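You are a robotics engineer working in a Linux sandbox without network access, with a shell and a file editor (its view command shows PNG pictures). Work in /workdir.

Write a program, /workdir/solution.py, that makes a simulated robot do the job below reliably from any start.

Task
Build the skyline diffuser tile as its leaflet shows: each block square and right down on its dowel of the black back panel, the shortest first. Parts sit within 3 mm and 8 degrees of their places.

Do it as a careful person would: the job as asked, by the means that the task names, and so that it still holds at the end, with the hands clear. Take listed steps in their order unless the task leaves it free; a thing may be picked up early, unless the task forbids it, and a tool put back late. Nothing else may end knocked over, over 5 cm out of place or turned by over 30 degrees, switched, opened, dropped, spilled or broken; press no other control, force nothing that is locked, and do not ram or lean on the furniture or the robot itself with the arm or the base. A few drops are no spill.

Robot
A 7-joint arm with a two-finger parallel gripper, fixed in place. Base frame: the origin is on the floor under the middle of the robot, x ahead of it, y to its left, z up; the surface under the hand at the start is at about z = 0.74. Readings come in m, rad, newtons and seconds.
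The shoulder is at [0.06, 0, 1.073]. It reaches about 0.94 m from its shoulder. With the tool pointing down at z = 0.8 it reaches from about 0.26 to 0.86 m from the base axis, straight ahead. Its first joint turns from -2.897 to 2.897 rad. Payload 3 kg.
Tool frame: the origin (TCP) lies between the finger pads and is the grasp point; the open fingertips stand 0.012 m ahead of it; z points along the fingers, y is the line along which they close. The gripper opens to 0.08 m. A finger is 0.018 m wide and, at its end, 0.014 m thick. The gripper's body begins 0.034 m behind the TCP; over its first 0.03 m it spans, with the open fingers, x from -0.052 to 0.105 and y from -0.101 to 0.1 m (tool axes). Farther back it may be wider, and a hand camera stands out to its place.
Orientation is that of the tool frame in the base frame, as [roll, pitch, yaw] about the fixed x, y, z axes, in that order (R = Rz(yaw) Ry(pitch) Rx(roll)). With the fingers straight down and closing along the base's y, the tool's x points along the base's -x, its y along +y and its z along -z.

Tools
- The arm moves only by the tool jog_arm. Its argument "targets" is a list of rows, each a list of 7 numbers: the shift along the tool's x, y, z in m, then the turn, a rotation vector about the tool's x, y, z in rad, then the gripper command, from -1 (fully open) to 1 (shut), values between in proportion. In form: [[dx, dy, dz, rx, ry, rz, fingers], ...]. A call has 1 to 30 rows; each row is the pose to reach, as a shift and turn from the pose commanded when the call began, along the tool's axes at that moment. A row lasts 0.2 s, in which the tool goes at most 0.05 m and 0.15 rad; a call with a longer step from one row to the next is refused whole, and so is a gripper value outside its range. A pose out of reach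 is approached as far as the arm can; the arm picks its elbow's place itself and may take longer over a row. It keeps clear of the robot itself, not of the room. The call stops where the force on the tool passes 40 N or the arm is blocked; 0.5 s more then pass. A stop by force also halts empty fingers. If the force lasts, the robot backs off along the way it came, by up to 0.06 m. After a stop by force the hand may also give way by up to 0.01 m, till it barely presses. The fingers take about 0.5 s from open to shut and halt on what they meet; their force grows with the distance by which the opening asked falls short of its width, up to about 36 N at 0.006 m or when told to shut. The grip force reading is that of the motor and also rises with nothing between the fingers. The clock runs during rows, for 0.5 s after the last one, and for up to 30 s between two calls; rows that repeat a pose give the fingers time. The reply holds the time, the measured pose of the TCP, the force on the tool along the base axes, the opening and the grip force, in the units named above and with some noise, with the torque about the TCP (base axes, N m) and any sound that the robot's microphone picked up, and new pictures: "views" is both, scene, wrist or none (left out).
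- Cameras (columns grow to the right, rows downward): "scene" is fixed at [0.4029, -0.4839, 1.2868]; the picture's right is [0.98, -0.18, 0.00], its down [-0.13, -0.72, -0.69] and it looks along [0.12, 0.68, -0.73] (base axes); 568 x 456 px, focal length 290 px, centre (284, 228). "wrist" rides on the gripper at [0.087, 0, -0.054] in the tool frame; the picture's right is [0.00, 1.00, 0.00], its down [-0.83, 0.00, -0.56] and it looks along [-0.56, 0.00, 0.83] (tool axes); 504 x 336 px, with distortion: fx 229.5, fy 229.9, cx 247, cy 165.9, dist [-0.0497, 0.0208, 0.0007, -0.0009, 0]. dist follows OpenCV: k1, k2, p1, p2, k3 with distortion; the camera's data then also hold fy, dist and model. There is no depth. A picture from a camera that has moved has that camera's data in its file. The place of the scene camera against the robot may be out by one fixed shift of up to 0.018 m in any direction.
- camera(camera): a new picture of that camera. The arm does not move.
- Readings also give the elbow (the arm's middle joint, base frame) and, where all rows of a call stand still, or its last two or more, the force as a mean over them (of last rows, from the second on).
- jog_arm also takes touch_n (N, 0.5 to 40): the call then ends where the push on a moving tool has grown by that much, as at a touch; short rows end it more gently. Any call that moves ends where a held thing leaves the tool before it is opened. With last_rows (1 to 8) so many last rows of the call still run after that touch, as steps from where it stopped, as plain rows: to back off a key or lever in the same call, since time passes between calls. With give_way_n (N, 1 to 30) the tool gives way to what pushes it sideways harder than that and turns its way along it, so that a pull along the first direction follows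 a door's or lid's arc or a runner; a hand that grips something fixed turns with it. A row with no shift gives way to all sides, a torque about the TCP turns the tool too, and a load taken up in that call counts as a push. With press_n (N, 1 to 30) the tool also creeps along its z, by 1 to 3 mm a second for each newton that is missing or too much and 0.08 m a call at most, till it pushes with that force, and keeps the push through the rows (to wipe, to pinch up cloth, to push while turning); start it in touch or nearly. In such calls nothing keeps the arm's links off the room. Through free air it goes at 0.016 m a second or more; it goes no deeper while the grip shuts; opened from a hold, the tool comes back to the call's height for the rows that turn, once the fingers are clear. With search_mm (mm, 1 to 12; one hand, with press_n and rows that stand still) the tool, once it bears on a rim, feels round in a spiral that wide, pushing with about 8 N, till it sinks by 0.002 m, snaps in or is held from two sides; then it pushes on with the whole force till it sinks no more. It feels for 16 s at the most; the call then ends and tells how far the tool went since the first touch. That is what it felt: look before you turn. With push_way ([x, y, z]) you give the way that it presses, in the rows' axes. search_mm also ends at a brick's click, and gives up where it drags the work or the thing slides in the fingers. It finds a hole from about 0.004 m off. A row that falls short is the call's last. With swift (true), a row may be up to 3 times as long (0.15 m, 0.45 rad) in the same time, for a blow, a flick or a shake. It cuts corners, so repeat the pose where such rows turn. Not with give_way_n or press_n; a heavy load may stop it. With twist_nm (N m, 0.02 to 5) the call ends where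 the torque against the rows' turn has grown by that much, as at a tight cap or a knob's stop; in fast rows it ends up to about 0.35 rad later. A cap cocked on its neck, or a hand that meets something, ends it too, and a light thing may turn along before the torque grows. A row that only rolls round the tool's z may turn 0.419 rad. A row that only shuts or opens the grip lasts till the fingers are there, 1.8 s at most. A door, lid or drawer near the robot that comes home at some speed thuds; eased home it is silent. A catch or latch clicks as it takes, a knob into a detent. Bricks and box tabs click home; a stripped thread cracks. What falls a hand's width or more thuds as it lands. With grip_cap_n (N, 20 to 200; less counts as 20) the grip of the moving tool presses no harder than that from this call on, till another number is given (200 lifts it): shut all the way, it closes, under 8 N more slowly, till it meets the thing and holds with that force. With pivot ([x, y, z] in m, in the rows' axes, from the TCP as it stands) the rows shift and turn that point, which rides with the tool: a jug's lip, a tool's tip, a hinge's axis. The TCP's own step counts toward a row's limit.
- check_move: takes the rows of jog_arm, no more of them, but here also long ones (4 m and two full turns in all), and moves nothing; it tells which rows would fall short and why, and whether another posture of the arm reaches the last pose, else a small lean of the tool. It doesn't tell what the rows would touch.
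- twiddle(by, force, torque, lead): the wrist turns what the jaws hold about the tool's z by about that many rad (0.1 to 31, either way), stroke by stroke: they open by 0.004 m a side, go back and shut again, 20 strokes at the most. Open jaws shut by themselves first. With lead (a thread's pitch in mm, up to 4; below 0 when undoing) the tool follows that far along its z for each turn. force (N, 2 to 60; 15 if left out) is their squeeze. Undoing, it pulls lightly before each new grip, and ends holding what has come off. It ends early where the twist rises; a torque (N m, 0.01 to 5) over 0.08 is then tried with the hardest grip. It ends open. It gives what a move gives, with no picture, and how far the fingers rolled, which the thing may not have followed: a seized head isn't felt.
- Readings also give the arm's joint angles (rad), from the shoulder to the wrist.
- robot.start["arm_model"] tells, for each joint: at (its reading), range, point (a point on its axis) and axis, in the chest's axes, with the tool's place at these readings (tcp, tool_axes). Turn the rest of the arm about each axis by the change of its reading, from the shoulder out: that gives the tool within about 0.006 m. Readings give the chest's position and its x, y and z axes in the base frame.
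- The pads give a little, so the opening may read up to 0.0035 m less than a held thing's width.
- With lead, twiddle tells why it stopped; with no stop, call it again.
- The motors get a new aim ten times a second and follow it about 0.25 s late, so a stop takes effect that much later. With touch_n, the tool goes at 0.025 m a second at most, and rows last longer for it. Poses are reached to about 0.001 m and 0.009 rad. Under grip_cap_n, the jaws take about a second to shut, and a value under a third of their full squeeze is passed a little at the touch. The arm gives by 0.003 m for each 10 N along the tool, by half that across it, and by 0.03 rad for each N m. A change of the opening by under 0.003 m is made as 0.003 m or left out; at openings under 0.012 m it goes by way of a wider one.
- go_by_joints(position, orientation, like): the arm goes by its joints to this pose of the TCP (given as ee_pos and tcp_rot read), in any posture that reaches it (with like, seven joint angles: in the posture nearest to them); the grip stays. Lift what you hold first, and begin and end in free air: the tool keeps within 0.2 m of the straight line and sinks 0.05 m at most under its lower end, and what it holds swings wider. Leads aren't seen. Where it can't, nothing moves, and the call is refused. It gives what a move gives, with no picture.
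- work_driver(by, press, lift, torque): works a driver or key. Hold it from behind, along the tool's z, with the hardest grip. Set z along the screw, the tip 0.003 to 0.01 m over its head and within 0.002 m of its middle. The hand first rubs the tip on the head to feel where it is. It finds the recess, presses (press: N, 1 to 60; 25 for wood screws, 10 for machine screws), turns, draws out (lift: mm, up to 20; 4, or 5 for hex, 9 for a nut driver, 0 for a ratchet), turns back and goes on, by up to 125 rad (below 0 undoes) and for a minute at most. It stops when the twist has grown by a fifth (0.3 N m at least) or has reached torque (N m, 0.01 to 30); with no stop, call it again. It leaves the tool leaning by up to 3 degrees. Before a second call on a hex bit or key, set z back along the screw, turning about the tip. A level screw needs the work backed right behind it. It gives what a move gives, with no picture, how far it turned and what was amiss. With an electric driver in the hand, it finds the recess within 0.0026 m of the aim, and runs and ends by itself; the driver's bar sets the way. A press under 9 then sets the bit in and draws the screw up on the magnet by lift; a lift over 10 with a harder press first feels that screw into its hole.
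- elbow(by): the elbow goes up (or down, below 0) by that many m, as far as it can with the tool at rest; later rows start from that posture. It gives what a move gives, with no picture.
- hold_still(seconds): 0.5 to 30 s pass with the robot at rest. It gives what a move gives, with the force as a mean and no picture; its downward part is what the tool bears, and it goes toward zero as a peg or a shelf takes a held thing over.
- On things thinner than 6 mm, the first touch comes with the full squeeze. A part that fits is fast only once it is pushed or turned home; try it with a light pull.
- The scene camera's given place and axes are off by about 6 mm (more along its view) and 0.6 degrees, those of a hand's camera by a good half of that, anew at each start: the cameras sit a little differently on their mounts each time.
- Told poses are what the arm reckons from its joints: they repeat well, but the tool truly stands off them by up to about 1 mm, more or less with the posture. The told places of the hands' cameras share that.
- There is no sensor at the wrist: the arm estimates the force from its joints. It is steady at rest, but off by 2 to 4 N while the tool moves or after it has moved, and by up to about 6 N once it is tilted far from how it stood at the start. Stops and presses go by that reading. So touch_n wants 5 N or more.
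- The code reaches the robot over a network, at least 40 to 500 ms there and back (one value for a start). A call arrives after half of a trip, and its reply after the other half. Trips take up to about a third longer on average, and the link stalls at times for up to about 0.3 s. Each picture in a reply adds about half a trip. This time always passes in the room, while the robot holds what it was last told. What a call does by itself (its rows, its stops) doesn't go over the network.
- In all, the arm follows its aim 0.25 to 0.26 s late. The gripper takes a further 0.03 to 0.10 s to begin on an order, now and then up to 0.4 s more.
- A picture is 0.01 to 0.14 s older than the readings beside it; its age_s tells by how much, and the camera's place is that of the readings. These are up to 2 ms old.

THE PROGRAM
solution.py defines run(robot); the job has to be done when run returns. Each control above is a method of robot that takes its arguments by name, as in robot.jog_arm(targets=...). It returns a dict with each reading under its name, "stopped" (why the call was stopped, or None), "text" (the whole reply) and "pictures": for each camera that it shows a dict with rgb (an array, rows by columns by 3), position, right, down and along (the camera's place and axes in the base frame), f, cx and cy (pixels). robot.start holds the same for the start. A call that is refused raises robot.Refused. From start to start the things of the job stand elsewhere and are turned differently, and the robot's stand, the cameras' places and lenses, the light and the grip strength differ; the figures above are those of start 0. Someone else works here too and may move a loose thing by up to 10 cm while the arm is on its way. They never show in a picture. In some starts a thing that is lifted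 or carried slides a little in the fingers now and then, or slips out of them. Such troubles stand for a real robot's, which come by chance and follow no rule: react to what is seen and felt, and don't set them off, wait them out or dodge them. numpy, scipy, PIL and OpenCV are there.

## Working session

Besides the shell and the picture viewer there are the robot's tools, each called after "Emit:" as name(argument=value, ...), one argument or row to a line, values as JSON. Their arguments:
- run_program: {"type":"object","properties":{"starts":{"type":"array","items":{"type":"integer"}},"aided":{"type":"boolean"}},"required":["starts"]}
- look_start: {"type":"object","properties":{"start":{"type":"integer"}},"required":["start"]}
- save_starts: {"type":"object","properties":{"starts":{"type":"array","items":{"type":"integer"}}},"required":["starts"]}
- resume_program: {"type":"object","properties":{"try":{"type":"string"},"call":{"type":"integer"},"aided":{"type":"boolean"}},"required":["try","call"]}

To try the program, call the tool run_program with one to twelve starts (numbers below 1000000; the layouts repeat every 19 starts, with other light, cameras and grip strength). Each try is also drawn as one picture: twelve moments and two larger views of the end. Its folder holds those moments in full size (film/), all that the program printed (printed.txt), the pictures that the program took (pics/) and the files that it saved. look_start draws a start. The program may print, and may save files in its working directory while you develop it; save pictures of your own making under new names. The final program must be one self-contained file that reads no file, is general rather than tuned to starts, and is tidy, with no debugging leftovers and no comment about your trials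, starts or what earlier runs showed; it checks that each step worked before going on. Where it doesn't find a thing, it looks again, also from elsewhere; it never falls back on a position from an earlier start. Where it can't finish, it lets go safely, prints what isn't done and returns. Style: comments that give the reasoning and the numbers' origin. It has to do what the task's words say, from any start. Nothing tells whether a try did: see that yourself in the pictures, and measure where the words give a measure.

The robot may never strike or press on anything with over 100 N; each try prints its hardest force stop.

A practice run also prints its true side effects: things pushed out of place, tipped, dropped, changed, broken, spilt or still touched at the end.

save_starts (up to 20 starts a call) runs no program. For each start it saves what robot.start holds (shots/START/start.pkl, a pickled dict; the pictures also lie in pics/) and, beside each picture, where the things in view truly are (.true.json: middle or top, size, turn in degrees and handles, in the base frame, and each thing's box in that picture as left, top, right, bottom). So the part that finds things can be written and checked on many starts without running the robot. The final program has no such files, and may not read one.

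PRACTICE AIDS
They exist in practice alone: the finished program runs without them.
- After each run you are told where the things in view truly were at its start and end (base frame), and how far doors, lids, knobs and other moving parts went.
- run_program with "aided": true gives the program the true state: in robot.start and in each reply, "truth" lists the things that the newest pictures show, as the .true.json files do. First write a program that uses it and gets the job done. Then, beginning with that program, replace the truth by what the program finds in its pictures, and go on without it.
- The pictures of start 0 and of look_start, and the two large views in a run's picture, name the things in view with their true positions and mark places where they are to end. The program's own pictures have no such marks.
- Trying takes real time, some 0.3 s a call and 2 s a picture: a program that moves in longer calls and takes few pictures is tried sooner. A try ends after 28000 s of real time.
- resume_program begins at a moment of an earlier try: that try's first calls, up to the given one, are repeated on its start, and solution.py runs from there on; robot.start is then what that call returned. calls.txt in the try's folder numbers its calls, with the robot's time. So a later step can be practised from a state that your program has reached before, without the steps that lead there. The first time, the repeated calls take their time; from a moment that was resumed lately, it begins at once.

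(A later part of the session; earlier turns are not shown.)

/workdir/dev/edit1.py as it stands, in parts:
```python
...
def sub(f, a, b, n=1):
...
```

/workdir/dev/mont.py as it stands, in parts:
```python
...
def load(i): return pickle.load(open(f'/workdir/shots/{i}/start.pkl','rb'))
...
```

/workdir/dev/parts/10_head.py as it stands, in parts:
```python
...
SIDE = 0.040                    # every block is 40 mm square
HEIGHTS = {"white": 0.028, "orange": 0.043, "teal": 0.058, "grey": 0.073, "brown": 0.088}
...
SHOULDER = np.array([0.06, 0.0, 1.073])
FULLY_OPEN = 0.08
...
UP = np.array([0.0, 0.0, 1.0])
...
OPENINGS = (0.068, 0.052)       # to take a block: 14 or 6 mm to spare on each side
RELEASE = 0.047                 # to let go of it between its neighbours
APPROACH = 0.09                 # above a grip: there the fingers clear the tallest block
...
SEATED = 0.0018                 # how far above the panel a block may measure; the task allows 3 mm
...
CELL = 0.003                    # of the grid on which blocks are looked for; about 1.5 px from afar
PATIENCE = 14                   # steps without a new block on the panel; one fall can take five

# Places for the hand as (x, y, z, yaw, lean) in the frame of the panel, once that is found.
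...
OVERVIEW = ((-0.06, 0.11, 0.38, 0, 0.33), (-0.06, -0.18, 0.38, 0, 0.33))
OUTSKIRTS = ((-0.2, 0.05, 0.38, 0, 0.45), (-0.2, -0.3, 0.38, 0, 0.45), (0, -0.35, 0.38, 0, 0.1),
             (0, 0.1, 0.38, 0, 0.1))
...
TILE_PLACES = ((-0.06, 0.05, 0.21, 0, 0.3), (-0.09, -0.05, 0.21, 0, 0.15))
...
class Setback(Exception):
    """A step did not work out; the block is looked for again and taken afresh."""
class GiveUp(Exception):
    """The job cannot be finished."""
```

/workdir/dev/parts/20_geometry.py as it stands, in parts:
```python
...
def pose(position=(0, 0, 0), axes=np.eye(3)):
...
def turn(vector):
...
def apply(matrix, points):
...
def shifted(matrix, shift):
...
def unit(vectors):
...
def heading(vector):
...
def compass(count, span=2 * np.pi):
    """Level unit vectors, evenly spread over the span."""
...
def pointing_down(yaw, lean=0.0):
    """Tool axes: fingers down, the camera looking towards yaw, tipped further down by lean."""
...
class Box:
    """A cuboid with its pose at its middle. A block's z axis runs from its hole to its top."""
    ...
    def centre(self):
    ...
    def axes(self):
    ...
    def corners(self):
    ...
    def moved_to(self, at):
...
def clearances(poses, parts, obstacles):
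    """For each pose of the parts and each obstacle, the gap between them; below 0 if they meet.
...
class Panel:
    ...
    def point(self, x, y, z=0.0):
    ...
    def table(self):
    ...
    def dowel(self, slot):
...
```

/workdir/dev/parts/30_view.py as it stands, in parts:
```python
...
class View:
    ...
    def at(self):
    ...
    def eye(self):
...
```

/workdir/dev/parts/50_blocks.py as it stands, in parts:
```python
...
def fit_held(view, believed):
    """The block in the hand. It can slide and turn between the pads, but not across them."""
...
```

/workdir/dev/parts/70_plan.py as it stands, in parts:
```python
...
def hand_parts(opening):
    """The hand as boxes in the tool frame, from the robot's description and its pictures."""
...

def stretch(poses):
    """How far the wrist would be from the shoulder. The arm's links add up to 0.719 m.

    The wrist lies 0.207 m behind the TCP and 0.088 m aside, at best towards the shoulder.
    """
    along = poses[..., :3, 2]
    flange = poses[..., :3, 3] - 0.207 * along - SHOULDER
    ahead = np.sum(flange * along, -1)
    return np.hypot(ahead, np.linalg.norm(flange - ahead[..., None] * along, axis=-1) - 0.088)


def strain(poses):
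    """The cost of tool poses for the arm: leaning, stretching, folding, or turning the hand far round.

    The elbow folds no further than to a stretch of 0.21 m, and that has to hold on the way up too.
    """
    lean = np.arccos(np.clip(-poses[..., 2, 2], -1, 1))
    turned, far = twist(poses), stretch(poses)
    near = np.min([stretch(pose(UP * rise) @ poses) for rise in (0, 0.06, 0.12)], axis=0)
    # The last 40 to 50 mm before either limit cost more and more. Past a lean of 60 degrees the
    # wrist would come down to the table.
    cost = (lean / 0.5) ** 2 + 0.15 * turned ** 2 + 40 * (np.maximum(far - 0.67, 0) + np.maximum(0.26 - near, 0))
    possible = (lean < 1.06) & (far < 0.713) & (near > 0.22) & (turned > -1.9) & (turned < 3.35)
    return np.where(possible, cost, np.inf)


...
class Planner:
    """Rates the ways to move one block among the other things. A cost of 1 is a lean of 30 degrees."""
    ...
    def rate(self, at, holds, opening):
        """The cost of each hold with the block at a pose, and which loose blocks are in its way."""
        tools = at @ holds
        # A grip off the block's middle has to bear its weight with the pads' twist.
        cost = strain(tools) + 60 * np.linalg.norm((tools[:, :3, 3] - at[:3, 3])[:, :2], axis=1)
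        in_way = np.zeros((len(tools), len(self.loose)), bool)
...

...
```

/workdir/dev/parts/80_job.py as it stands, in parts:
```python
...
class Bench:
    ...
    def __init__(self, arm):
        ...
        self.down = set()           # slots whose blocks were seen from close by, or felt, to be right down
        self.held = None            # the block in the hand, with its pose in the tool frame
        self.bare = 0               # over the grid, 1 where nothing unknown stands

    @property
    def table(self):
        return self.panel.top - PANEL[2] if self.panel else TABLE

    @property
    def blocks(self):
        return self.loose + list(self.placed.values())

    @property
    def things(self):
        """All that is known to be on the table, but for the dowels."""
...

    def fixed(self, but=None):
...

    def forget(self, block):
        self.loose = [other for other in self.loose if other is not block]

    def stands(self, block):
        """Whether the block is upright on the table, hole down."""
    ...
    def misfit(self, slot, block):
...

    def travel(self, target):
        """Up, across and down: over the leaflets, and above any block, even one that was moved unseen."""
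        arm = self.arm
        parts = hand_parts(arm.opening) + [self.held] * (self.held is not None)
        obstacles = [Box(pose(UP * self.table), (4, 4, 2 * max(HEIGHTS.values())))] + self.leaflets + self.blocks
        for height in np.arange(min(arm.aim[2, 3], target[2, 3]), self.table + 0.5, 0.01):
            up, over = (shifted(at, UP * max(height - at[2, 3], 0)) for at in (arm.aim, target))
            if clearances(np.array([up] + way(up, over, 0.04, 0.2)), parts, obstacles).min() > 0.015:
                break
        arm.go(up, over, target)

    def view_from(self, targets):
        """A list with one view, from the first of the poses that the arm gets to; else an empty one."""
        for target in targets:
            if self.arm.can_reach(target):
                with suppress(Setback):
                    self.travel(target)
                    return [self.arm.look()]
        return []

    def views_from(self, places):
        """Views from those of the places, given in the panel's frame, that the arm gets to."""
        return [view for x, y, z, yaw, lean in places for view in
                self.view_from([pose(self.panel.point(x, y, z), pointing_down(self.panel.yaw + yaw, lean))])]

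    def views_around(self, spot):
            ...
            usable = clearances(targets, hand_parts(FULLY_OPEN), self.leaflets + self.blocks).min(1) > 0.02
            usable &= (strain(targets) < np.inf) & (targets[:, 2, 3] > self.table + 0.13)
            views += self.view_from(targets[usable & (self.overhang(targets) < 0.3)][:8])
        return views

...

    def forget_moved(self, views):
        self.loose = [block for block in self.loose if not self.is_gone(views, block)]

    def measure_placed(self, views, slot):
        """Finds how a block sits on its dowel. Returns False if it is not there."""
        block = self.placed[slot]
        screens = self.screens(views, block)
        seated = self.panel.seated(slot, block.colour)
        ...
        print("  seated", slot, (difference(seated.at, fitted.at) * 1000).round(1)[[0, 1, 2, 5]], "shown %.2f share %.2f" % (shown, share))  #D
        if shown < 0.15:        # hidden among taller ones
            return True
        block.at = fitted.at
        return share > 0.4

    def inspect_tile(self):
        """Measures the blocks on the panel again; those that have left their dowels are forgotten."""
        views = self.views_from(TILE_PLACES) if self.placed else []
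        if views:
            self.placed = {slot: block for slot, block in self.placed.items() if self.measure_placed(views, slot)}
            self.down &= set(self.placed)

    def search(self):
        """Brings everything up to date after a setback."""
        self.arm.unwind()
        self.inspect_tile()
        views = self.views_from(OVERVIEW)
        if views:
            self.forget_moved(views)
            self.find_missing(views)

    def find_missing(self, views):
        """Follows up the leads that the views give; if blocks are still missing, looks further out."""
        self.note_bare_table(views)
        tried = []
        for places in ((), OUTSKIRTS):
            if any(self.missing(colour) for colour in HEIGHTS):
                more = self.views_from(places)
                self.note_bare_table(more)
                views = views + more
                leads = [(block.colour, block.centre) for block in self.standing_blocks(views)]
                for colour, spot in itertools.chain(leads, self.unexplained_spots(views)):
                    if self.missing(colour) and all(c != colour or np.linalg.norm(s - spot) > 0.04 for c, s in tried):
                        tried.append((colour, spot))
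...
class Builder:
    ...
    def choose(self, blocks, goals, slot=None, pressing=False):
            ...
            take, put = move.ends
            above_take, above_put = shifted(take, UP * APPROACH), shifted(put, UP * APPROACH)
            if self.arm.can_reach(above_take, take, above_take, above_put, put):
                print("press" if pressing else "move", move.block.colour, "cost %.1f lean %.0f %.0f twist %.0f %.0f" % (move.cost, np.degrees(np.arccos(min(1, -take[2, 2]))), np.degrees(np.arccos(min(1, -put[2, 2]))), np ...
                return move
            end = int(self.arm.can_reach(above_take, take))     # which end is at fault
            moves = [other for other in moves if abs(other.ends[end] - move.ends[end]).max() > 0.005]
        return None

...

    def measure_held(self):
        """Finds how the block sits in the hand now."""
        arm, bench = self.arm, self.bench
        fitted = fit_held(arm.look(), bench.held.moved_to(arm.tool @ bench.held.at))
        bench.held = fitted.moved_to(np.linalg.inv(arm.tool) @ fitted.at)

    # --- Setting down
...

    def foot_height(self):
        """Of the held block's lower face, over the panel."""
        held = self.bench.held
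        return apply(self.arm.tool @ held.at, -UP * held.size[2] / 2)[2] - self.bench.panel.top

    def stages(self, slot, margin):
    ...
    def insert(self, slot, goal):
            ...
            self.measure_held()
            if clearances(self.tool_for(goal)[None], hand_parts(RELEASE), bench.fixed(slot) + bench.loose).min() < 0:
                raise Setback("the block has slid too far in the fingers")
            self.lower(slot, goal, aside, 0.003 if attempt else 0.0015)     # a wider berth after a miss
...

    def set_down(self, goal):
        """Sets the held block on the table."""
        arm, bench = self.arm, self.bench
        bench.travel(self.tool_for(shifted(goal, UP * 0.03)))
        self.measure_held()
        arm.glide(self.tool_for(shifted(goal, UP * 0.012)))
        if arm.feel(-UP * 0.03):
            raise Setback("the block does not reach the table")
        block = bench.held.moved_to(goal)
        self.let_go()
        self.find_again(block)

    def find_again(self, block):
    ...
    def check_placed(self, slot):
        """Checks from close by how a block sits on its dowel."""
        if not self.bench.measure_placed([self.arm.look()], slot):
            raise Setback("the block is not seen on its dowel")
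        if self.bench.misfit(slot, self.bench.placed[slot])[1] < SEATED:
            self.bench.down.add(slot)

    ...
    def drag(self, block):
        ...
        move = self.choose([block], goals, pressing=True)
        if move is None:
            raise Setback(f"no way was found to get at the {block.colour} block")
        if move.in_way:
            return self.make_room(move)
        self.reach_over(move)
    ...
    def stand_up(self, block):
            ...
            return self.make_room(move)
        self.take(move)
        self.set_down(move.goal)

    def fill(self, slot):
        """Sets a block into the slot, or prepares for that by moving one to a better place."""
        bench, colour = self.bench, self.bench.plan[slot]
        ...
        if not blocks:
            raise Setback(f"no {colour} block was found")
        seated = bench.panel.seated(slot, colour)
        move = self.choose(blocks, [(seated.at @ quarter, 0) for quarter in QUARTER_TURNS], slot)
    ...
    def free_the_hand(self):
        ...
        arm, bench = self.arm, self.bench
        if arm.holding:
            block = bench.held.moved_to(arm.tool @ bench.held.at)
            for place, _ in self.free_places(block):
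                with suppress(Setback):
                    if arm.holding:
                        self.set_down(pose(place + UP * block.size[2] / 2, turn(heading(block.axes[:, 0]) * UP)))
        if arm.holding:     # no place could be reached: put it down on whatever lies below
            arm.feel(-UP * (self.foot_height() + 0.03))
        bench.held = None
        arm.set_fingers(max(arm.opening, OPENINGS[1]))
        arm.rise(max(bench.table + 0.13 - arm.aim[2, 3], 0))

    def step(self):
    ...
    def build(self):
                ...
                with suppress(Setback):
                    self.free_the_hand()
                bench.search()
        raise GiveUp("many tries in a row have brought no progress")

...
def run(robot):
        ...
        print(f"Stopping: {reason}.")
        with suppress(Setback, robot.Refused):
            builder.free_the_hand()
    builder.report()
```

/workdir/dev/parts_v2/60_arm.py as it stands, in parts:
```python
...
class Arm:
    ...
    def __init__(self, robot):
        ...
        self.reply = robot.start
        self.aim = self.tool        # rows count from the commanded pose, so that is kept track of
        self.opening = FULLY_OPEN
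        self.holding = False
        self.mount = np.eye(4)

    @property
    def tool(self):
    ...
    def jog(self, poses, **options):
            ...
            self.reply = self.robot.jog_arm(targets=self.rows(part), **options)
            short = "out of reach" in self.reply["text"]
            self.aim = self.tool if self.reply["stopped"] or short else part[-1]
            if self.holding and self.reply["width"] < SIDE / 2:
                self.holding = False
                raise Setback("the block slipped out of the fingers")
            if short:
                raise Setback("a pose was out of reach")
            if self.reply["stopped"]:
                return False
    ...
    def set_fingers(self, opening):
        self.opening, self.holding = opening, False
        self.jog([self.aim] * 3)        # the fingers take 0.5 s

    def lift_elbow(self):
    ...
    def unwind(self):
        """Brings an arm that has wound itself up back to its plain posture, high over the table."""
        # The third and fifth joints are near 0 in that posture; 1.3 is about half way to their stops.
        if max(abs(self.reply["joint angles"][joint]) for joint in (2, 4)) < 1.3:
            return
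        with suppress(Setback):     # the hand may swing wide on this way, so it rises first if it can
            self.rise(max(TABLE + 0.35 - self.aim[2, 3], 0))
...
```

```bash
cd /workdir/dev; cat wrap.py drop.py cfg.py brief.sh edit1.py tr.py; ls ../runs | tail -30
```

```text
_run = run
def run(robot):
    import pickle, traceback
    log = []
    start = dict(robot.start)
    if 'scene' not in start.get('pictures', {}):
        start.update(robot.jog_arm(targets=[[0, 0, -0.02, 0, 0, 0, -1]] * 3, views='both'))
    def keep(name, kw, r):
        q = {k: v for k, v in r.items() if k not in ('scene', 'wrist')}
        q['pictures'] = {c: {a: b for a, b in p.items() if a != 'rgb'} for c, p in r.get('pictures', {}).items()}
        log.append((name, kw, q))
    class Proxy:
        Refused = robot.Refused
        def __getattr__(self, name):
            def call(**kw):
                r = getattr(robot, name)(**kw)
                keep(name, kw, r)
                return r
            return call
    Proxy.start = start
    keep('start', {}, start)
    try:
        _run(Proxy())
    except Exception:
        traceback.print_exc(file=__import__('sys').stdout)
    pickle.dump(log, open('log.pkl', 'wb'))
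    print('\n' * 3000)


_plain = run
def run(robot):
    """Dev only: opens the fingers in mid-carry now and then, to exercise the recovery."""
    rng = np.random.default_rng(int(abs(robot.start["ee_pos"][0] * 1e5 + robot.start["ee_pos"][1] * 1e7)) + SEED)
    state = dict(width=0.08, armed=False, count=0)
    class Dropper:
        Refused = robot.Refused
        start = robot.start
        def __getattr__(self, name):
            def call(**kw):
                if name == "jog_arm":
                    rows = np.array(kw["targets"])
                    held = 0.03 < state["width"] < 0.043 and rows[0, 6] == 1
                    if state["armed"] and held and len(rows) >= 14 and "touch_n" not in kw and state["count"] < MOST:
                        k = int(rng.integers(2, len(rows) - 7))
                        rows[k:k + 2, 6] = -0.4
                        kw["targets"] = rows.tolist()
                        state["armed"] = False; state["count"] += 1
                        print("DROP at row", k, "of", len(rows))
                r = getattr(robot, name)(**kw)
                if "width" in r:
                    if state["width"] > 0.045 and 0.03 < r["width"] < 0.043:
                        state["armed"] = rng.random() < CHANCE
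                    state["width"] = r["width"]
                return r
            return call
    _plain(Dropper())

SEED, CHANCE, MOST = 1, 0.3, 4
#!/bin/sh
# condensed log: plain moves are shortened to one word each
grep -v '^$' $1/printed.txt | grep -v -E '^  (standing|width|sight|held|seated|rejected)|^   rest|^   pressed 20|^panel|^plan|^    rated' | python3 -c "
import sys,re
out=''
for l in sys.stdin:
    l=l.rstrip(); m=re.match(r'(move|press) (\w+) cost (\S+) lean (\S+) (\S+) .*\] \S+ \[(.*)\] (\d+)',l)
    if m: out+=' %s%s%s'%('P:'*(m[1]=='press'),m[2][0],m[3])+('/L%s,%s'%(m[4],m[5]))*(float(m[4])+float(m[5])>45)+('!'+m[6].replace(chr(39),''))*bool(m[6])+('#'+m[7])*(m[7]!='0')
    elif l.startswith('    '): out+=' |'+re.sub(r'(\.\d\d\d)\d+',r'\1',re.sub(r' +',' ',l))[:90]
    else: out+='\n'+re.sub(r' +',' ',l.replace('Looking again:','>>'))[:110]
print(out)"
import sys
def sub(f, a, b, n=1):
    p='/workdir/dev/parts/'+f; s=open(p).read()
    if s.count(a)!=n: print('MISMATCH',f,s.count(a),a[:70]); return
    open(p,'w').write(s.replace(a,b))
import pickle,numpy as np,sys
np.set_printoptions(suppress=True,linewidth=200,precision=3)
from scipy.spatial.transform import Rotation as R
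log=pickle.load(open(sys.argv[1]+'/log.pkl','rb'))
def show(a,b,cams=False):
    for i in range(a,min(b,len(log))):
        n,kw,r=log[i]
        if n=='check_move': continue
        if n=='camera':
            if cams: print(i,'camera')
            continue
        ax=R.from_euler('xyz',r['tcp_rot']).as_matrix()
        print(i,n[:5],len(kw.get('targets',[])),'t%.0f'%r['time'],np.array(r['ee_pos']),'z',ax[:,2].round(2),np.array(r['joint angles']).round(1),'w%.3f'%r['width'],np.round(r['ft_force']).astype(int),(r['stopped'] or '')[:40],'SHORT'*('out of reach' in r['text']))
if sys.argv[2].isdigit(): show(int(sys.argv[2]),int(sys.argv[3]),len(sys.argv)>4)
else:
    for i,(n,kw,r) in enumerate(log):
        if n!='check_move' and sys.argv[2] in r['text']: print(i,n,r['text'][:int(sys.argv[3])].replace('\n',' '))
012_start20
012_start22
013_start19
014_start22
015_start19
016_start22
017_start22
017_start23
017_start28
017_start31
018_start31
019_start40
019_start41
019_start42
019_start45
019_start47
019_start50
019_start56
020_start1007
020_start1008
020_start1009
020_start1010
020_start1011
020_start1012
020_start1013
020_start1014
020_start1015
020_start1016
020_start1017
020_start1018
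```

```bash
cd /workdir/dev; cat > /tmp/st.py <<'E'
import pickle,glob,collections,re
c=collections.Counter()
for f in sorted(glob.glob('../runs/0[12]*/log.pkl')):
    try: log=pickle.load(open(f,'rb'))
    except Exception as e: continue
    for n,kw,r in log:
        s=r.get('stopped')
        if s: c[re.sub(r'[-\d.]+','#',s)[:110]+(' w<.02' if r.get('width',1)<0.02 else '')]+=1
for k,v in c.most_common(): print(v,k)
E
python3 /tmp/st.py; ./brief.sh ../runs/020_start1008 | cut -c1-200 | head -40
```

```text
700 stopped in row #: the force on the tool changed by as much as was asked; the commanded pose now lies on the ro
35 stopped in row #: the held thing left the tool; the commanded pose is now the measured one w<.02
8 stopped in row #: the force on the tool changed by as much as was asked; the commanded pose now lies on the ro w<.02
3 stopped in row #: the force on the tool passed its limit at # N (the readings are from after the stop); the co w<.02
2 stopped in row #: the arm was blocked (hand on something outside); the commanded pose is now the measured one
2 stopped in row #: the force on the tool passed its limit at # N (the readings are from after the stop); the co
1 stopped in row #: the arm was blocked; the commanded pose is now the measured one
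1 stopped in row #: the held thing left the tool; the commanded pose is now the measured one
 w3.4 w6.4 o1.2 o1.2 t0.4 t2.6 g0.9
>> the block slipped out of the fingers.
 examine grey [ 0.614 -0.166 0.76 ] 4 | tumbled 0.6 | holes 0.849 0.056 | found grey [ 0.616 -0.189 0.76 ] [0.15 0.99 0. ] 0.58 g24.9/L20,59!brown b4.6
>> the block slipped out of the fingers.
 examine brown [ 0.449 -0.208 0.76 ] 4 | tumbled 0.45 | holes 0.072 0.547 | found brown [ 0.414 -0.210 0.759] [-0.98 -0.19 -0.01] 0.4 b9.4/L21,60
>> the block slipped out of the fingers.
 examine brown [ 0.518 -0.283 0.76 ] 4 | tumbled 0.58 | holes 0.145 0.059 | found brown [ 0.488 -0.275 0.759] [ 0.88 -0.48 0.01] 0.53 b9.9/L20,60
>> the block slipped out of the fingers.
 examine brown [ 0.551 -0.295 0.76 ] 4 | tumbled 0.57 | holes 0.245 0.065 | found brown [ 0.524 -0.284 0.759] [ 0.83 -0.56 0.01] 0.52 b8.1/L29,50
>> a pose was out of reach.
 gone? grey [0.503 0.169 0.777] 0.64 2.0
 gone? grey [ 0.616 -0.19 0.76 ] 0.54 2.0
 examine white [ 0.677 -0.349 0.76 ] 4 | tumbled 0.07
 examine white [ 0.557 -0.004 0.76 ] 4 | tumbled 0.07
 examine white [0.824 0.212 0.76 ] 1
 examine white [0.506 0.284 0.76 ] 4 | tumbled 0.04
 examine orange [0.509 0.011 0.76 ] 4 | tumbled 0.14
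 examine orange [ 0.377 -0.463 0.76 ] 4 | tumbled 0.04
 examine brown [0.572 0.11 0.76 ] 4 | tumbled 0.15
 examine brown [ 0.545 -0.103 0.76 ] 4 | tumbled 0.18
 examine brown [0.497 0.119 0.76 ] 4 | tumbled 0.46
 examine brown [0.392 0.131 0.76 ] 4 | tumbled 0.52
 examine white [ 0.749 -0.001 0.76 ] 4 | tumbled 0.48 | holes None None | found white [ 8.607e-01 -4.000e-04 8.178e-01] [-0.03 0.99 0.16] 0.43
 examine brown [0.353 0.281 0.76 ] 2
 gone? brown [0.404 0.174 0.784] 0.65 2.0 | tumbled 0.26
 examine brown [ 0.908 -0.325 0.76 ] 1
>> no way was found to get at the white block.
 examine orange [0.521 0.023 0.762] 4 | tumbled 0.1
 examine orange [ 0.377 -0.463 0.76 ] 4 | tumbled 0.05
 examine brown [0.563 0.002 0.76 ] 4 | tumbled 0.18
 examine brown [0.356 0.284 0.76 ] 2 | tumbled 0.11
 examine brown [0.671 0.257 0.76 ] 4 | tumbled 0.05
 examine brown [0.587 0.281 0.76 ] 4 | tumbled 0.09
 examine brown [ 0.908 -0.334 0.76 ] 1
>> no way was found to get at the white block.
 examine orange [0.521 0.024 0.762] 4 | tumbled 0.11
 examine orange [ 0.377 -0.463 0.76 ] 4
 examine brown [0.563 0.002 0.76 ] 4 | tumbled 0.21
 examine brown [0.398 0.284 0.76 ] 3 | tumbled 0.09
 examine brown [0.356 0.284 0.76 ] 3 | tumbled 0.09
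```

```bash
cd /workdir/dev; python3 - <<'E'
import pickle
log=pickle.load(open('../runs/020_start1008/log.pkl','rb'))
idx=[i for i,(n,kw,r) in enumerate(log) if n=='jog_arm' and 'out of reach' in r['text']]
print(idx)
for i in idx[:6]:
    t=log[i][2]['text']; print(i,t[:330].replace('\n',' '), log[i][1]['targets'][0][6])
E
```

```text
[376, 377, 378, 379, 380, 381]
376 time: 554.3 ee_pos: [0.5266, -0.3506, 0.9201] tcp_rot: [-3.14, 0.841, 2.496] ft_force: [0.6, 0.4, -1.3] moment: [0.06, -0.18, -0.03] width: 0.0399 grasp_force: 24.3 joint angles: [-0.653, 0.358, 0.014, 2.512, 0.021, -0.569, -0.016] elbow: [0.2101, -0.1131, 1.3402] out of reach, approached as far as the arm can: row 4 (row 4: joi 1.0
377 time: 555.5 ee_pos: [0.5273, -0.3514, 0.921] tcp_rot: [-3.14, 0.841, 2.496] ft_force: [0.5, 0.2, -1.5] moment: [0.08, -0.1, -0.09] width: 0.0399 grasp_force: 24.5 joint angles: [-0.653, 0.356, 0.016, 2.51, 0.021, -0.565, -0.017] elbow: [0.2101, -0.1131, 1.3402] out of reach, approached as far as the arm can: row 3 (row 3: joint  1.0
378 time: 556.4 ee_pos: [0.5256, -0.35, 0.9221] tcp_rot: [-3.14, 0.841, 2.496] ft_force: [0.6, 0.2, -1.9] moment: [0.07, -0.27, -0.09] width: 0.0399 grasp_force: 23.9 joint angles: [-0.654, 0.351, 0.016, 2.517, 0.021, -0.567, -0.016] elbow: [0.208, -0.1121, 1.3419] out of reach, approached as far as the arm can: row 2 (row 2: joint  1.0
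379 time: 557.4 ee_pos: [0.522, -0.3491, 0.9229] tcp_rot: [-3.14, 0.841, 2.496] ft_force: [0.8, -0.1, -2.2] moment: [0.04, -0.12, -0.05] width: 0.0399 grasp_force: 23.8 joint angles: [-0.658, 0.342, 0.016, 2.529, 0.014, -0.571, -0.014] elbow: [0.206, -0.1111, 1.343] out of reach, approached as far as the arm can: row 2 (row 2: joint 1.0
380 time: 558.5 ee_pos: [0.5167, -0.3424, 0.9249] tcp_rot: [-3.14, 0.841, 2.496] ft_force: [2.1, 0.3, -1.4] moment: [0.01, 0.04, -0.02] width: 0.0399 grasp_force: 24.2 joint angles: [-0.651, 0.321, 0.014, 2.557, 0.023, -0.578, -0.016] elbow: [0.2019, -0.1069, 1.3469] out of reach, approached as far as the arm can: row 3 (row 3: join 1.0
381 time: 559.9 ee_pos: [0.5171, -0.3428, 0.9185] tcp_rot: [3.138, 0.832, 2.49] ft_force: [2.1, 0.6, -1.0] moment: [0.01, 0.03, 0.02] width: 0.0399 grasp_force: 23.9 joint angles: [-0.656, 0.339, 0.017, 2.55, 0.016, -0.579, -0.01] elbow: [0.2059, -0.1102, 1.344] out of reach, approached as far as the arm can: row 4 (row 4: joint 6 a 1.0
```

```bash
cd /workdir/dev; cp -r parts parts_v3; cat > /tmp/e5.py <<'E'
import sys; sys.path.insert(0,'/workdir/dev')
from edit1 import sub
# --- wrist bend
sub('70_plan.py','''def stretch(poses):
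    """How far the wrist would be from the shoulder. The arm's links add up to 0.719 m.

    The wrist lies 0.207 m behind the TCP and 0.088 m aside, at best towards the shoulder.
    """
    along = poses[..., :3, 2]
    flange = poses[..., :3, 3] - 0.207 * along - SHOULDER
    ahead = np.sum(flange * along, -1)
    return np.hypot(ahead, np.linalg.norm(flange - ahead[..., None] * along, axis=-1) - 0.088)


def strain(poses):
    """The cost of tool poses for the arm: leaning, stretching, folding, or turning the hand far round.

    The elbow folds no further than to a stretch of 0.21 m, and that has to hold on the way up too.
    """
    lean = np.arccos(np.clip(-poses[..., 2, 2], -1, 1))
    turned, far = twist(poses), stretch(poses)
    near = np.min([stretch(pose(UP * rise) @ poses) for rise in (0, 0.06, 0.12)], axis=0)
    # The last 40 to 50 mm before either limit cost more and more. Past a lean of 60 degrees the
    # wrist would come down to the table.
    cost = (lean / 0.5) ** 2 + 0.15 * turned ** 2 + 40 * (np.maximum(far - 0.67, 0) + np.maximum(0.26 - near, 0))
    possible = (lean < 1.06) & (far < 0.713) & (near > 0.22) & (turned > -1.9) & (turned < 3.35)
    return np.where(possible, cost, np.inf)
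''','''def posture(poses):
    """For tool poses, with the elbow up: how far the wrist is from the shoulder, and how far it is bent.

    From the arm's model: the wrist lies 0.207 m behind the TCP and 0.088 m aside, at best towards
    the shoulder. The links are 0.327 and 0.393 m long; the forearm's axis runs 0.21 rad below its link.
    """
    along = poses[..., :3, 2]
    flange = poses[..., :3, 3] - 0.207 * along - SHOULDER
    wrist = flange - 0.088 * unit(flange - np.sum(flange * along, -1, keepdims=True) * along)
    stretch = np.linalg.norm(wrist, axis=-1)
    corner = np.arccos(np.clip((stretch ** 2 + 0.393 ** 2 - 0.327 ** 2) / (2 * 0.393 * stretch), -1, 1))
    forearm = np.arcsin(unit(wrist)[..., 2]) - corner - 0.21
    return stretch, forearm - np.arctan2(along[..., 2], np.sum(along * unit(wrist * (1, 1, 0)), -1))


def strain(poses, rise=0.14):
    """The cost of tool poses for the arm, if it also has to rise from them.

    The stretch can run from 0.21 to 0.72 m. The wrist bends back to -0.58; but at 0 two of its
    joints line up, and there the arm tends to wind itself up.
    """
    lean, turned = np.arccos(np.clip(-poses[..., 2, 2], -1, 1)), twist(poses)
    stretches, bends = zip(*(posture(pose(UP * rise * share) @ poses) for share in (0, 0.5, 1)))
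    far, near, bend = stretches[0], np.min(stretches, axis=0), np.min(bends, axis=0)
    # The last stretch before each limit costs more and more. Past a lean of 60 degrees the wrist
    # would come down to the table.
    cost = ((lean / 0.5) ** 2 + 0.15 * turned ** 2 + 6 * np.maximum(0.2 - bend, 0)
            + 40 * (np.maximum(far - 0.67, 0) + np.maximum(0.26 - near, 0)))
    possible = (lean < 1.06) & (far < 0.713) & (near > 0.22) & (bend > -0.5) & (turned > -1.9) & (turned < 3.35)
    return np.where(possible, cost, np.inf)
''')
sub('70_plan.py','''        """The cost of each hold with the block at a pose, and which loose blocks are in its way."""
        tools = at @ holds
        # A grip off the block's middle has to bear its weight with the pads' twist.
        cost = strain(tools) + 60 * np.linalg.norm((tools[:, :3, 3] - at[:3, 3])[:, :2], axis=1)''',
'''        """The costs of holds on the block at poses (one of the two, or both), and the loose blocks in the way."""
        tools = at @ holds
        # A grip off the block's middle has to bear its weight with the pads' twist.
        cost = strain(tools) + 60 * np.linalg.norm((tools - at)[:, :2, 3], axis=1)''')
# --- arm
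sub('60_arm.py','''        self.holding = False
        self.mount = np.eye(4)
''','''        self.holding = False
        self.at_limit = False       # whether the last move fell short
        self.mount = np.eye(4)
''')
sub('60_arm.py','''            short = "out of reach" in self.reply["text"]
            self.aim = self.tool if self.reply["stopped"] or short else part[-1]
            if self.holding and self.reply["width"] < SIDE / 2:
                self.holding = False
                raise Setback("the block slipped out of the fingers")
            if short:
                raise Setback("a pose was out of reach")
''','''            self.at_limit = "out of reach" in self.reply["text"]
            self.aim = self.tool if self.reply["stopped"] or self.at_limit else part[-1]
            if self.holding and (self.reply["width"] < SIDE / 2 or "left the tool" in self.reply["text"]):
                self.holding = False
                raise Setback("the block slipped out of the fingers")
            if self.at_limit:
                raise Setback("a pose was out of reach")
''')
sub('60_arm.py','''        self.jog([self.aim] * 3)        # the fingers take 0.5 s
''','''        with suppress(Setback):     # the fingers work even with the arm at a limit
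            self.jog([self.aim] * 3)        # they take 0.5 s
''')
sub('60_arm.py','''        """Brings an arm that has wound itself up back to its plain posture, high over the table."""
        # The third and fifth joints are near 0 in that posture; 1.3 is about half way to their stops.
        if max(abs(self.reply["joint angles"][joint]) for joint in (2, 4)) < 1.3:
            return
''','''        """Brings an arm that is wound up, or at a limit, back to its plain posture, high over the table."""
        # The third and fifth joints are near 0 in that posture; 1.3 is about half way to their stops.
        if max(abs(self.reply["joint angles"][joint]) for joint in (2, 4)) < 1.3 and not self.at_limit:
            return
''')
sub('60_arm.py','''            self.aim = self.tool
        print("  unwound"''','''            self.aim, self.at_limit = self.tool, False
        print("  unwound"''')
E
python3 /tmp/e5.py; grep -n "stretch(" parts/*.py t20.py
grep -h "seated" ../runs/020*/printed.txt ../runs/019*/printed.txt | awk '{print $NF}' | sort -n | uniq -c | head -30
```

```text
      2 0.15
      1 0.17
      6 0.20
      6 0.25
      2 0.30
      2 0.35
     12 0.40
     21 0.45
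      1 0.49
      8 0.50
      1 0.51
      3 0.55
      3 0.60
      1 0.63
      6 0.65
      1 0.67
      2 0.70
      1 0.71
      7 0.73
      5 0.74
     11 0.75
      7 0.76
      6 0.77
      4 0.78
      4 0.79
     17 0.80
      8 0.81
      2 0.82
      3 0.83
      6 0.84
```

```bash
cd /workdir/dev; cat > /tmp/st.py <<'E'
import pickle,glob,collections,re
for f in sorted(glob.glob('../runs/0[12]*/log.pkl')):
    try: log=pickle.load(open(f,'rb'))
    except Exception as e: continue
    for i,(n,kw,r) in enumerate(log):
        s=r.get('stopped')
        if s and 'left the tool' in s and r['width']>0.02:
            print(f,i)
            for j in range(i-1,i+5):
                q=log[j][2]
                if 'width' in q: print('  ',log[j][0],q['width'],q['grasp_force'],q['ee_pos'],(q.get('stopped') or '')[:50], [t[6] for t in log[j][1].get('targets',[])][:30:3])
E
python3 /tmp/st.py; for f in ../runs/020*/printed.txt ../runs/019*/printed.txt; do grep -A1 "pressed" $f | grep seated | awk '{print $NF}'; done | sort -n | head -12 | tr '\n' ' '
```

```text
../runs/020_start1013/log.pkl 152
   jog_arm 0.0399 21.1 [0.6198, 0.3497, 0.8031]  [1.0]
   jog_arm 0.03 0.1 [0.6196, 0.3505, 0.9111] stopped in row 5: the held thing left the tool; th [1.0, 1.0, 1.0, 1.0, 1.0, 1.0, 1.0]
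   jog_arm 0.0 16.4 [0.4291, 0.2444, 0.8333]  [1.0, 1.0, 1.0, 1.0, 1.0, 1.0]
   jog_arm 0.0525 0.0 [0.4291, 0.2443, 0.8334]  [-0.2999999999999998]
   jog_arm 0.0525 0.1 [0.429, 0.2442, 0.8702]  [-0.2999999999999998, -0.2999999999999998]
0.67 0.70 0.73 0.73 0.73 0.75 0.76 0.76 0.78 0.80 0.80 0.80 
```

```bash
cd /workdir/dev; cat > /tmp/e6.py <<'E'
import sys; sys.path.insert(0,'/workdir/dev')
from edit1 import sub
F='80_job.py'
sub('10_head.py','''PATIENCE = 14                   # steps without a new block on the panel; one fall can take five
''','''PATIENCE = 40                   # steps without a new block on the panel; one fall can take five
''')
sub(F,'''        self.held = None            # the block in the hand, with its pose in the tool frame
''','''        self.held = None            # the block in the hand, with its pose in the tool frame
        self.last_seen = {}         # colour: where a block was when it was last lost sight of
''')
sub(F,'''    def forget(self, block):
        self.loose = [other for other in self.loose if other is not block]
''','''    def forget(self, block):
        self.loose = [other for other in self.loose if other is not block]
        self.last_seen[block.colour] = block.centre * (1, 1, 0) + UP * self.table
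''')
sub(F,'''    def travel(self, target):
        """Up, across and down: over the leaflets, and above any block, even one that was moved unseen."""
        arm = self.arm
        parts = hand_parts(arm.opening) + [self.held] * (self.held is not None)
        obstacles = [Box(pose(UP * self.table), (4, 4, 2 * max(HEIGHTS.values())))] + self.leaflets + self.blocks
        for height in np.arange(min(arm.aim[2, 3], target[2, 3]), self.table + 0.5, 0.01):
            up, over = (shifted(at, UP * max(height - at[2, 3], 0)) for at in (arm.aim, target))
            if clearances(np.array([up] + way(up, over, 0.04, 0.2)), parts, obstacles).min() > 0.015:
                break
        arm.go(up, over, target)

    def view_from(self, targets):
        """A list with one view, from the first of the poses that the arm gets to; else an empty one."""
        for target in targets:
            if self.arm.can_reach(target):
                with suppress(Setback):
                    self.travel(target)
                    return [self.arm.look()]
        return []

    def views_from(self, places):
        """Views from those of the places, given in the panel's frame, that the arm gets to."""
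        return [view for x, y, z, yaw, lean in places for view in
                self.view_from([pose(self.panel.point(x, y, z), pointing_down(self.panel.yaw + yaw, lean))])]
''','''    def route(self, start, target, held):
        """Up, across and down: over the leaflets, and above any block, even one that was moved unseen."""
        parts = hand_parts(FULLY_OPEN) + [held] * (held is not None)
        obstacles = [Box(pose(UP * self.table), (4, 4, 2 * max(HEIGHTS.values())))] + self.leaflets + self.blocks
        for height in np.arange(min(start[2, 3], target[2, 3]), self.table + 0.5, 0.01):
            up, over = (shifted(at, UP * max(height - at[2, 3], 0)) for at in (start, target))
            if clearances(np.array([up] + way(up, over, 0.04, 0.2)), parts, obstacles).min() > 0.015:
                break
        return up, over, target

    def travel(self, target):
        self.arm.go(*self.route(self.arm.aim, target, self.held))

    def view_from(self, targets):
        """A list with one view, from the first of the poses that the arm gets to; else an empty one."""
        for target in targets:
            route = self.route(self.arm.aim, target, None)
            if self.arm.can_reach(*route):
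                with suppress(Setback):
                    self.arm.go(*route)
                    return [self.arm.look()]
        return []

    def views_from(self, places, aside=0):
        """Views from those of the places, given in the panel's frame, that the arm gets to."""
        return [view for x, y, z, yaw, lean in places for view in
                self.view_from([pose(self.panel.point(x, y, z) + aside, pointing_down(self.panel.yaw + yaw, lean))])]
''')
sub(F,'''            usable &= (strain(targets) < np.inf) & (targets[:, 2, 3] > self.table + 0.13)
''','''            usable &= (strain(targets, 0) < np.inf) & (posture(targets)[1] > 0.1)
            usable &= targets[:, 2, 3] > self.table + 0.13
''')
sub(F,'''    def forget_moved(self, views):
        self.loose = [block for block in self.loose if not self.is_gone(views, block)]

    def measure_placed(self, views, slot):
        """Finds how a block sits on its dowel. Returns False if it is not there."""
''','''    def forget_moved(self, views):
        for block in [block for block in self.loose if self.is_gone(views, block)]:
            self.forget(block)

    def measure_placed(self, views, slot):
        """Finds how a block sits on its dowel. Returns whether it is there; None if the views do not tell."""
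''')
sub(F,'''        if shown < 0.15:        # hidden among taller ones
            return True
        block.at = fitted.at
        return share > 0.4

    def inspect_tile(self):
        """Measures the blocks on the panel again; those that have left their dowels are forgotten."""
        views = self.views_from(TILE_PLACES) if self.placed else []
        if views:
            self.placed = {slot: block for slot, block in self.placed.items() if self.measure_placed(views, slot)}
            self.down &= set(self.placed)

    def search(self):
        """Brings everything up to date after a setback."""
        self.arm.unwind()
        self.inspect_tile()
        views = self.views_from(OVERVIEW)
        if views:
            self.forget_moved(views)
            self.find_missing(views)

    def find_missing(self, views):
        """Follows up the leads that the views give; if blocks are still missing, looks further out."""
        self.note_bare_table(views)
        tried = []
        for places in ((), OUTSKIRTS):
            if any(self.missing(colour) for colour in HEIGHTS):
                more = self.views_from(places)
                self.note_bare_table(more)
                views = views + more
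                leads = [(block.colour, block.centre) for block in self.standing_blocks(views)]
                for colour, spot in itertools.chain(leads, self.unexplained_spots(views)):
''','''        if shown < 0.15 or 0.4 < share < 0.6:       # mostly hidden among taller ones
            return None
        if share > 0.5:
            block.at = fitted.at
        return share > 0.5

    def inspect_tile(self):
        """Measures the blocks on the panel again; those that have left their dowels are forgotten."""
        views = self.views_from(TILE_PLACES) if self.placed else []
        if not views:
            return
        gone = {slot for slot in self.placed if self.measure_placed(views, slot) is False}
        if any(map(self.missing, HEIGHTS)):     # a missing block may lie on top of those that were pressed home
            gone -= self.down
        for slot in gone:
            self.forget(self.placed.pop(slot))
        # From so far, a block's height shows to about 2.5 mm.
        self.down = {slot for slot in self.down - gone if self.misfit(slot, self.placed[slot])[1] < 0.005}

    def search(self, aside=0):
        """Brings everything up to date after a setback."""
        self.arm.unwind()
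        self.inspect_tile()
        views = self.views_from(OVERVIEW, aside)
        if views:
            self.forget_moved(views)
            self.find_missing(views, aside)

    def hunt(self, colour):
        """Searches again, from other places each time, for a block that has not turned up."""
        missing = self.missing(colour)
        for aside in 0.08 * compass(3):
            self.search(aside)
            if self.missing(colour) < missing:
                return
        raise GiveUp(f"the next {colour} block cannot be found")

    def find_missing(self, views, aside=0):
        """Follows up the leads that the views give; if blocks are still missing, looks further out."""
        self.note_bare_table(views)
        tried = []
        for places in ((), OUTSKIRTS):
            if any(map(self.missing, HEIGHTS)):
                more = self.views_from(places, aside)
                self.note_bare_table(more)
                views = views + more
                leads = [(block.colour, block.centre) for block in self.standing_blocks(views)]
                for colour, spot in itertools.chain(leads, self.unexplained_spots(views), list(self.last_seen.items())):
''')
# choose: real route
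sub(F,'''            above_take, above_put = shifted(take, UP * APPROACH), shifted(put, UP * APPROACH)
            if self.arm.can_reach(above_take, take, above_take, above_put, put):
''','''            above, held = shifted(take, UP * APPROACH), move.block.moved_to(np.linalg.inv(move.grip))
            if self.arm.can_reach(above, take, *([put] if pressing else self.bench.route(take, put, held))):
''')
sub(F,'''            end = int(self.arm.can_reach(above_take, take))     # which end is at fault
''','''            end = int(self.arm.can_reach(above, take))      # which end is at fault
''')
sub(F,'''    def measure_held(self):
        """Finds how the block sits in the hand now."""
        arm, bench = self.arm, self.bench
        fitted = fit_held(arm.look(), bench.held.moved_to(arm.tool @ bench.held.at))
        bench.held = fitted.moved_to(np.linalg.inv(arm.tool) @ fitted.at)
''','''    @property
    def in_hand(self):
        """The held block, with its pose in the base frame."""
        return self.bench.held.moved_to(self.arm.tool @ self.bench.held.at)

    def measure_held(self):
        """Finds how the block sits in the hand now."""
        fitted = fit_held(self.arm.look(), self.in_hand)
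        self.bench.held = fitted.moved_to(np.linalg.inv(self.arm.tool) @ fitted.at)
''')
sub(F,'''    def foot_height(self):
        """Of the held block's lower face, over the panel."""
        held = self.bench.held
        return apply(self.arm.tool @ held.at, -UP * held.size[2] / 2)[2] - self.bench.panel.top
''','''    def hand_fits(self, goal, slot=None):
        """Whether the hand has room to bring the block to the goal, as it sits in the fingers now."""
        obstacles = self.bench.fixed(but=slot) + self.bench.loose
        return clearances(self.tool_for(goal)[None], hand_parts(RELEASE), obstacles).min() > 0

    def foot_height(self):
        """Of the held block's lower face, over the panel."""
        block = self.in_hand
        return apply(block.at, -UP * block.size[2] / 2)[2] - self.bench.panel.top
''')
sub(F,'''            if clearances(self.tool_for(goal)[None], hand_parts(RELEASE), bench.fixed(slot) + bench.loose).min() < 0:
''','''            if not self.hand_fits(goal, slot):
''')
sub(F,'''    def set_down(self, goal):
        """Sets the held block on the table."""
        arm, bench = self.arm, self.bench
        bench.travel(self.tool_for(shifted(goal, UP * 0.03)))
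        self.measure_held()
        arm.glide(self.tool_for(shifted(goal, UP * 0.012)))
        if arm.feel(-UP * 0.03):
            raise Setback("the block does not reach the table")
        block = bench.held.moved_to(goal)
        self.let_go()
        self.find_again(block)
''','''    def sink(self):
        """Lowers the held block onto what is below. If it pivots between the pads, no touch may be felt."""
        self.arm.feel(-UP * (self.in_hand.corners[:, 2].min() - self.bench.table + 0.012))

    def set_down(self, goal):
        """Sets the held block on the table."""
        self.bench.travel(self.tool_for(shifted(goal, UP * 0.03)))
        self.measure_held()
        if self.hand_fits(goal):
            self.arm.glide(self.tool_for(shifted(goal, UP * 0.012)))
        self.sink()
        block = self.in_hand
        self.let_go()
        self.find_again(block)

    def put_away(self):
        """Sets the held block on the table as its grip allows: standing, lying, or else just as it hangs."""
        arm, bench, block = self.arm, self.bench, self.in_hand
        lowest = np.r_[block.centre[:2], block.corners[:, 2].min()]
        goals = (self.table_goals(block) + [(at, cost + 3) for at, cost in self.table_goals(block, lying=True)]
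                 + [(shifted(block.at, place - lowest), cost + 6) for place, cost in self.free_places(block)])
        poses, costs = np.array([at for at, _ in goals]).reshape(-1, 4, 4), [cost for _, cost in goals]
        rated, in_way = Planner(bench, block, None).rate(poses, np.linalg.inv(bench.held.at), RELEASE)
        for k in [k for k in np.argsort(rated + costs) if rated[k] < np.inf and not in_way[k].any()][:20]:
            if arm.can_reach(*bench.route(arm.aim, self.tool_for(poses[k]), bench.held)):
                print("  put away", poses[k][:3, 3].round(3), poses[k][:3, 2].round(2), round(rated[k] + costs[k], 1))  #D
                return self.set_down(poses[k])
''')
sub(F,'''        if not self.bench.measure_placed([self.arm.look()], slot):
            raise Setback("the block is not seen on its dowel")
        if self.bench.misfit(slot, self.bench.placed[slot])[1] < SEATED:
''','''        seen = self.bench.measure_placed([self.arm.look()], slot)
        if seen is False:
            raise Setback("the block is not seen on its dowel")
        if seen and self.bench.misfit(slot, self.bench.placed[slot])[1] < SEATED:
''')
sub(F,'''        if move is None:
            raise Setback(f"no way was found to get at the {block.colour} block")
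''','''        if move is None:
            bench.forget(block)     # it may have been seen wrongly
            raise Setback(f"no way was found to get at the {block.colour} block")
''')
sub(F,'''            raise Setback(f"no {colour} block was found")
''','''            return bench.hunt(colour)
''')
sub(F,'''            self.take(move)
            arm.glide(self.tool_for(move.goal))
            self.let_go()
''','''            self.take(move)
            with suppress(Setback):     # the picture will tell how far it has turned
                arm.glide(self.tool_for(move.goal))
            self.let_go()
''')
sub(F,'''        if arm.holding:
            block = bench.held.moved_to(arm.tool @ bench.held.at)
            for place, _ in self.free_places(block):
                with suppress(Setback):
                    if arm.holding:
                        self.set_down(pose(place + UP * block.size[2] / 2, turn(heading(block.axes[:, 0]) * UP)))
        if arm.holding:     # no place could be reached: put it down on whatever lies below
            arm.feel(-UP * (self.foot_height() + 0.03))
        bench.held = None
        arm.set_fingers(max(arm.opening, OPENINGS[1]))
        arm.rise(max(bench.table + 0.13 - arm.aim[2, 3], 0))
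''','''        for remedy in (self.put_away, arm.unwind, self.put_away, self.sink):
            if arm.holding:
                with suppress(Setback, arm.robot.Refused):
                    remedy()
        if bench.held:
            bench.forget(self.in_hand)
        bench.held = None
        arm.set_fingers(max(arm.opening, OPENINGS[1]))
        with suppress(Setback):
            arm.rise(max(bench.table + 0.13 - arm.aim[2, 3], 0))
''')
sub(F,'''                with suppress(Setback):
                    self.free_the_hand()
                bench.search()
''','''                self.free_the_hand()
                bench.search()
''')
sub(F,'''        with suppress(Setback, robot.Refused):
            builder.free_the_hand()
''','''        with suppress(robot.Refused):
            builder.free_the_hand()
''')
E
python3 /tmp/e6.py; ./build.sh; cat t20.py | head -60
```

```text
# offline: can the planner resolve a fallen block anywhere?  (instant moves, reach by strain only)
from lib import *
import lib,time,copy
from t7 import prep
class Mock:
    def can_reach(self,*t): return True
if not os.path.exists('benches.pkl'):
    out={}
    for d in sorted(glob.glob('/workdir/runs/00[6789]_*')):
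        views,panel,T=prep(d)
        b=Bench(Mock()); b.panel=Panel(shifted(panel.at,UP*(.752-panel.top))); b.plan,l=read_leaflet(views[3],b.panel); b.leaflets=[l]
        lib.print=lambda *a: None
        b.loose=b.standing_blocks(views[:4]); b.leaflets+=other_leaflets(views[3],b.panel,b.loose+[l]); b.note_bare_table(views[:4])
        if len(b.loose)==10: out[int(d.split('start')[1])%19]=(b.panel.at,b.plan,[x.at for x in b.leaflets],[(x.colour,x.at) for x in b.loose],b.bare)
    pickle.dump(out,open('benches.pkl','wb'))
B=pickle.load(open('benches.pkl','rb'))
def settle(b):
    n=FACE_NORMALS@b.axes.T; k=n[np.argmax(n[:,2])]
    tip=turn(unit(np.cross(k,UP))*np.arccos(min(k[2],1)))
    b=b.moved_to(pose(b.centre,tip@b.axes)); return b.moved_to(shifted(b.at,UP*(TABLE-b.corners[:,2].min())))
class Sim(Builder):
    def __init__(s,data):
        s.arm=Mock(); b=s.bench=Bench(s.arm); s.failed=[]; s.log=[]; s.repairs=dict.fromkeys(SLOTS,0)
        b.panel=Panel(data[0]); b.plan=data[1]; b.leaflets=[Box(a,LEAFLET) for a in data[2]]; b.loose=[block_at(*x) for x in data[3]]; b.bare=data[4]
    def take(s,m): s.bench.forget(m.block); s.bench.held=m.block; s.m=m
    def set_down(s,goal):
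        b=settle(s.bench.held.moved_to(goal)); s.bench.loose.append(b); s.log.append(b.colour[0]+('S' if s.bench.stands(b) else 'L')+'%.0f'%s.m.cost)
    def insert(s,slot,goal): s.log.append(s.bench.held.colour[0]+'I%.0f'%s.m.cost); s.bench.down.add(slot)
    def let_go(s): pass
    def check_placed(s,slot): pass
    def reach_over(s,m):
        s.bench.forget(m.block); s.bench.loose.append(m.block.moved_to(m.goal)); s.log.append('D%.0f'%m.cost); raise StopIteration
lib.print=lambda *a: None
if __name__=='__main__':
  rng=np.random.default_rng(int(sys.argv[1])); res=[]
  for trial in range(int(sys.argv[2])):
    lay=rng.choice(list(B)); s=Sim(B[lay]); b=s.bench
    order=sorted(SLOTS,key=lambda q:HEIGHTS[b.plan[q]]); n=rng.integers(10)
    for q in order[:n]:
        b.forget([x for x in b.loose if x.colour==b.plan[q]][rng.integers(2) if b.missing(b.plan[q])==0 and sum(x.colour==b.plan[q] for x in b.loose)==2 else 0]); b.placed[q]=b.panel.seated(q,b.plan[q]); b.down.add(q)
    blk=[x for x in b.loose if x.colour==b.plan[order[n]]][0]; b.forget(blk)
    for _ in range(1000):
        u=rng.random(); c=blk.centre*(1-u)+b.panel.foot(order[n])*u+rng.normal(0,.05,3)
        tilt=rng.choice([np.pi/2,np.pi],p=[.75,.25] if blk.size[2]<.06 else [.95,.05])
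        f=settle(blk.moved_to(pose(c,turn(UP*rng.uniform(0,6.3))@turn([0,tilt,0]))))
        if clearances(np.eye(4)[None],[f],b.fixed()[1:-10]+b.blocks).min()>-0.0 and b.is_bare(f.centre[None])[0]: break
    b.loose.append(f); t0=time.time(); ok=False
    for k in range(9):
        try: s.step()
        except StopIteration: pass
        except Setback as e: s.log.append(str(e)); break
        if len(b.placed)>n: ok=True; break
    res.append(ok)
    if not ok or len(s.log)>5: sys.stdout.write('%s lay %d n %d %s tilt %.0f at %s r %.2f axis %s: %s %.0fs\n'%('ok  ' if ok else 'FAIL',lay,n,f.colour,np.degrees(tilt),apply(np.linalg.inv(b.panel.at),f.centre).round(2)[:2],np.hypot(*(f.centre-SHOULDER)[:2]),(f.axes[:,2]@b.panel.at[:3,:3]).round(1)[:2],' '.join(s.log),time.time()-t0)); sys.stdout.flush()
  sys.stdout.write('%d of %d\n'%(sum(res),len(res)))
```

```bash
cd /workdir/dev; export OMP_NUM_THREADS=1 OPENBLAS_NUM_THREADS=1; cat lib.py | head -20; (timeout 500 python3 t20.py 1 40 > /tmp/a1.txt 2>&1 &) ; timeout 500 python3 t20.py 2 40 > /tmp/a2.txt 2>&1; sleep 20; cat /tmp/a1.txt /tmp/a2.txt | cut -c1-190
```

```text
import glob,pickle,os,sys,json
for f in sorted(glob.glob('/workdir/dev/parts/*.py')):
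    exec(compile(open(f).read(),f,'exec'))
def shot(i): return pickle.load(open(f'/workdir/shots/{i}/start.pkl','rb'))
def load_run(d):
    """list of (name, kwargs, reply) with rgb attached"""
    L=pickle.load(open(d+'/log.pkl','rb'))
    files={c:sorted(glob.glob(d+f'/pics/*_{c}.png'),key=lambda f:int(f.split('/')[-1].split('_')[0])) for c in('wrist','scene')}; n={'wrist':0,'scene':0}
    for name,kw,r in L:
        for c,p in r.get('pictures',{}).items():
            p['file']=files[c][n[c]]; p['rgb']=cv2.imread(files[c][n[c]])[...,::-1]; n[c]+=1
    return L
ok   lay 3 n 1 white tilt 180 at [-0.1   0.02] r 0.41 axis [0. 0.]: tS4 oS7 wL13 bS3 gS4 wS10 wI3 10s
FAIL lay 18 n 9 brown tilt 90 at [ 0.12 -0.07] r 0.60 axis [0.6 0.8]: D5 D4 D3 D4 D3 D4 D3 D4 D3 5s
ok   lay 7 n 0 white tilt 180 at [-0.08 -0.07] r 0.57 axis [0. 0.]: tS5 oS5 wL14 bS4 gS7 wS8 wI3 11s
39 of 40
ok   lay 3 n 2 orange tilt 180 at [-0.12 -0.14] r 0.36 axis [-0. -0.]: tS5 oL10 bS3 gS4 oS7 oI1 6s
ok   lay 15 n 4 teal tilt 90 at [0.11 0.22] r 0.77 axis [0.5 0.8]: D8 tL9 bS2 gS5 tS7 tI1 5s
ok   lay 15 n 6 grey tilt 90 at [-0.11  0.09] r 0.52 axis [0.3 0.9]: D1 gL6 gL5 gL6 gL6 gS11 gI1 4s
40 of 40
```

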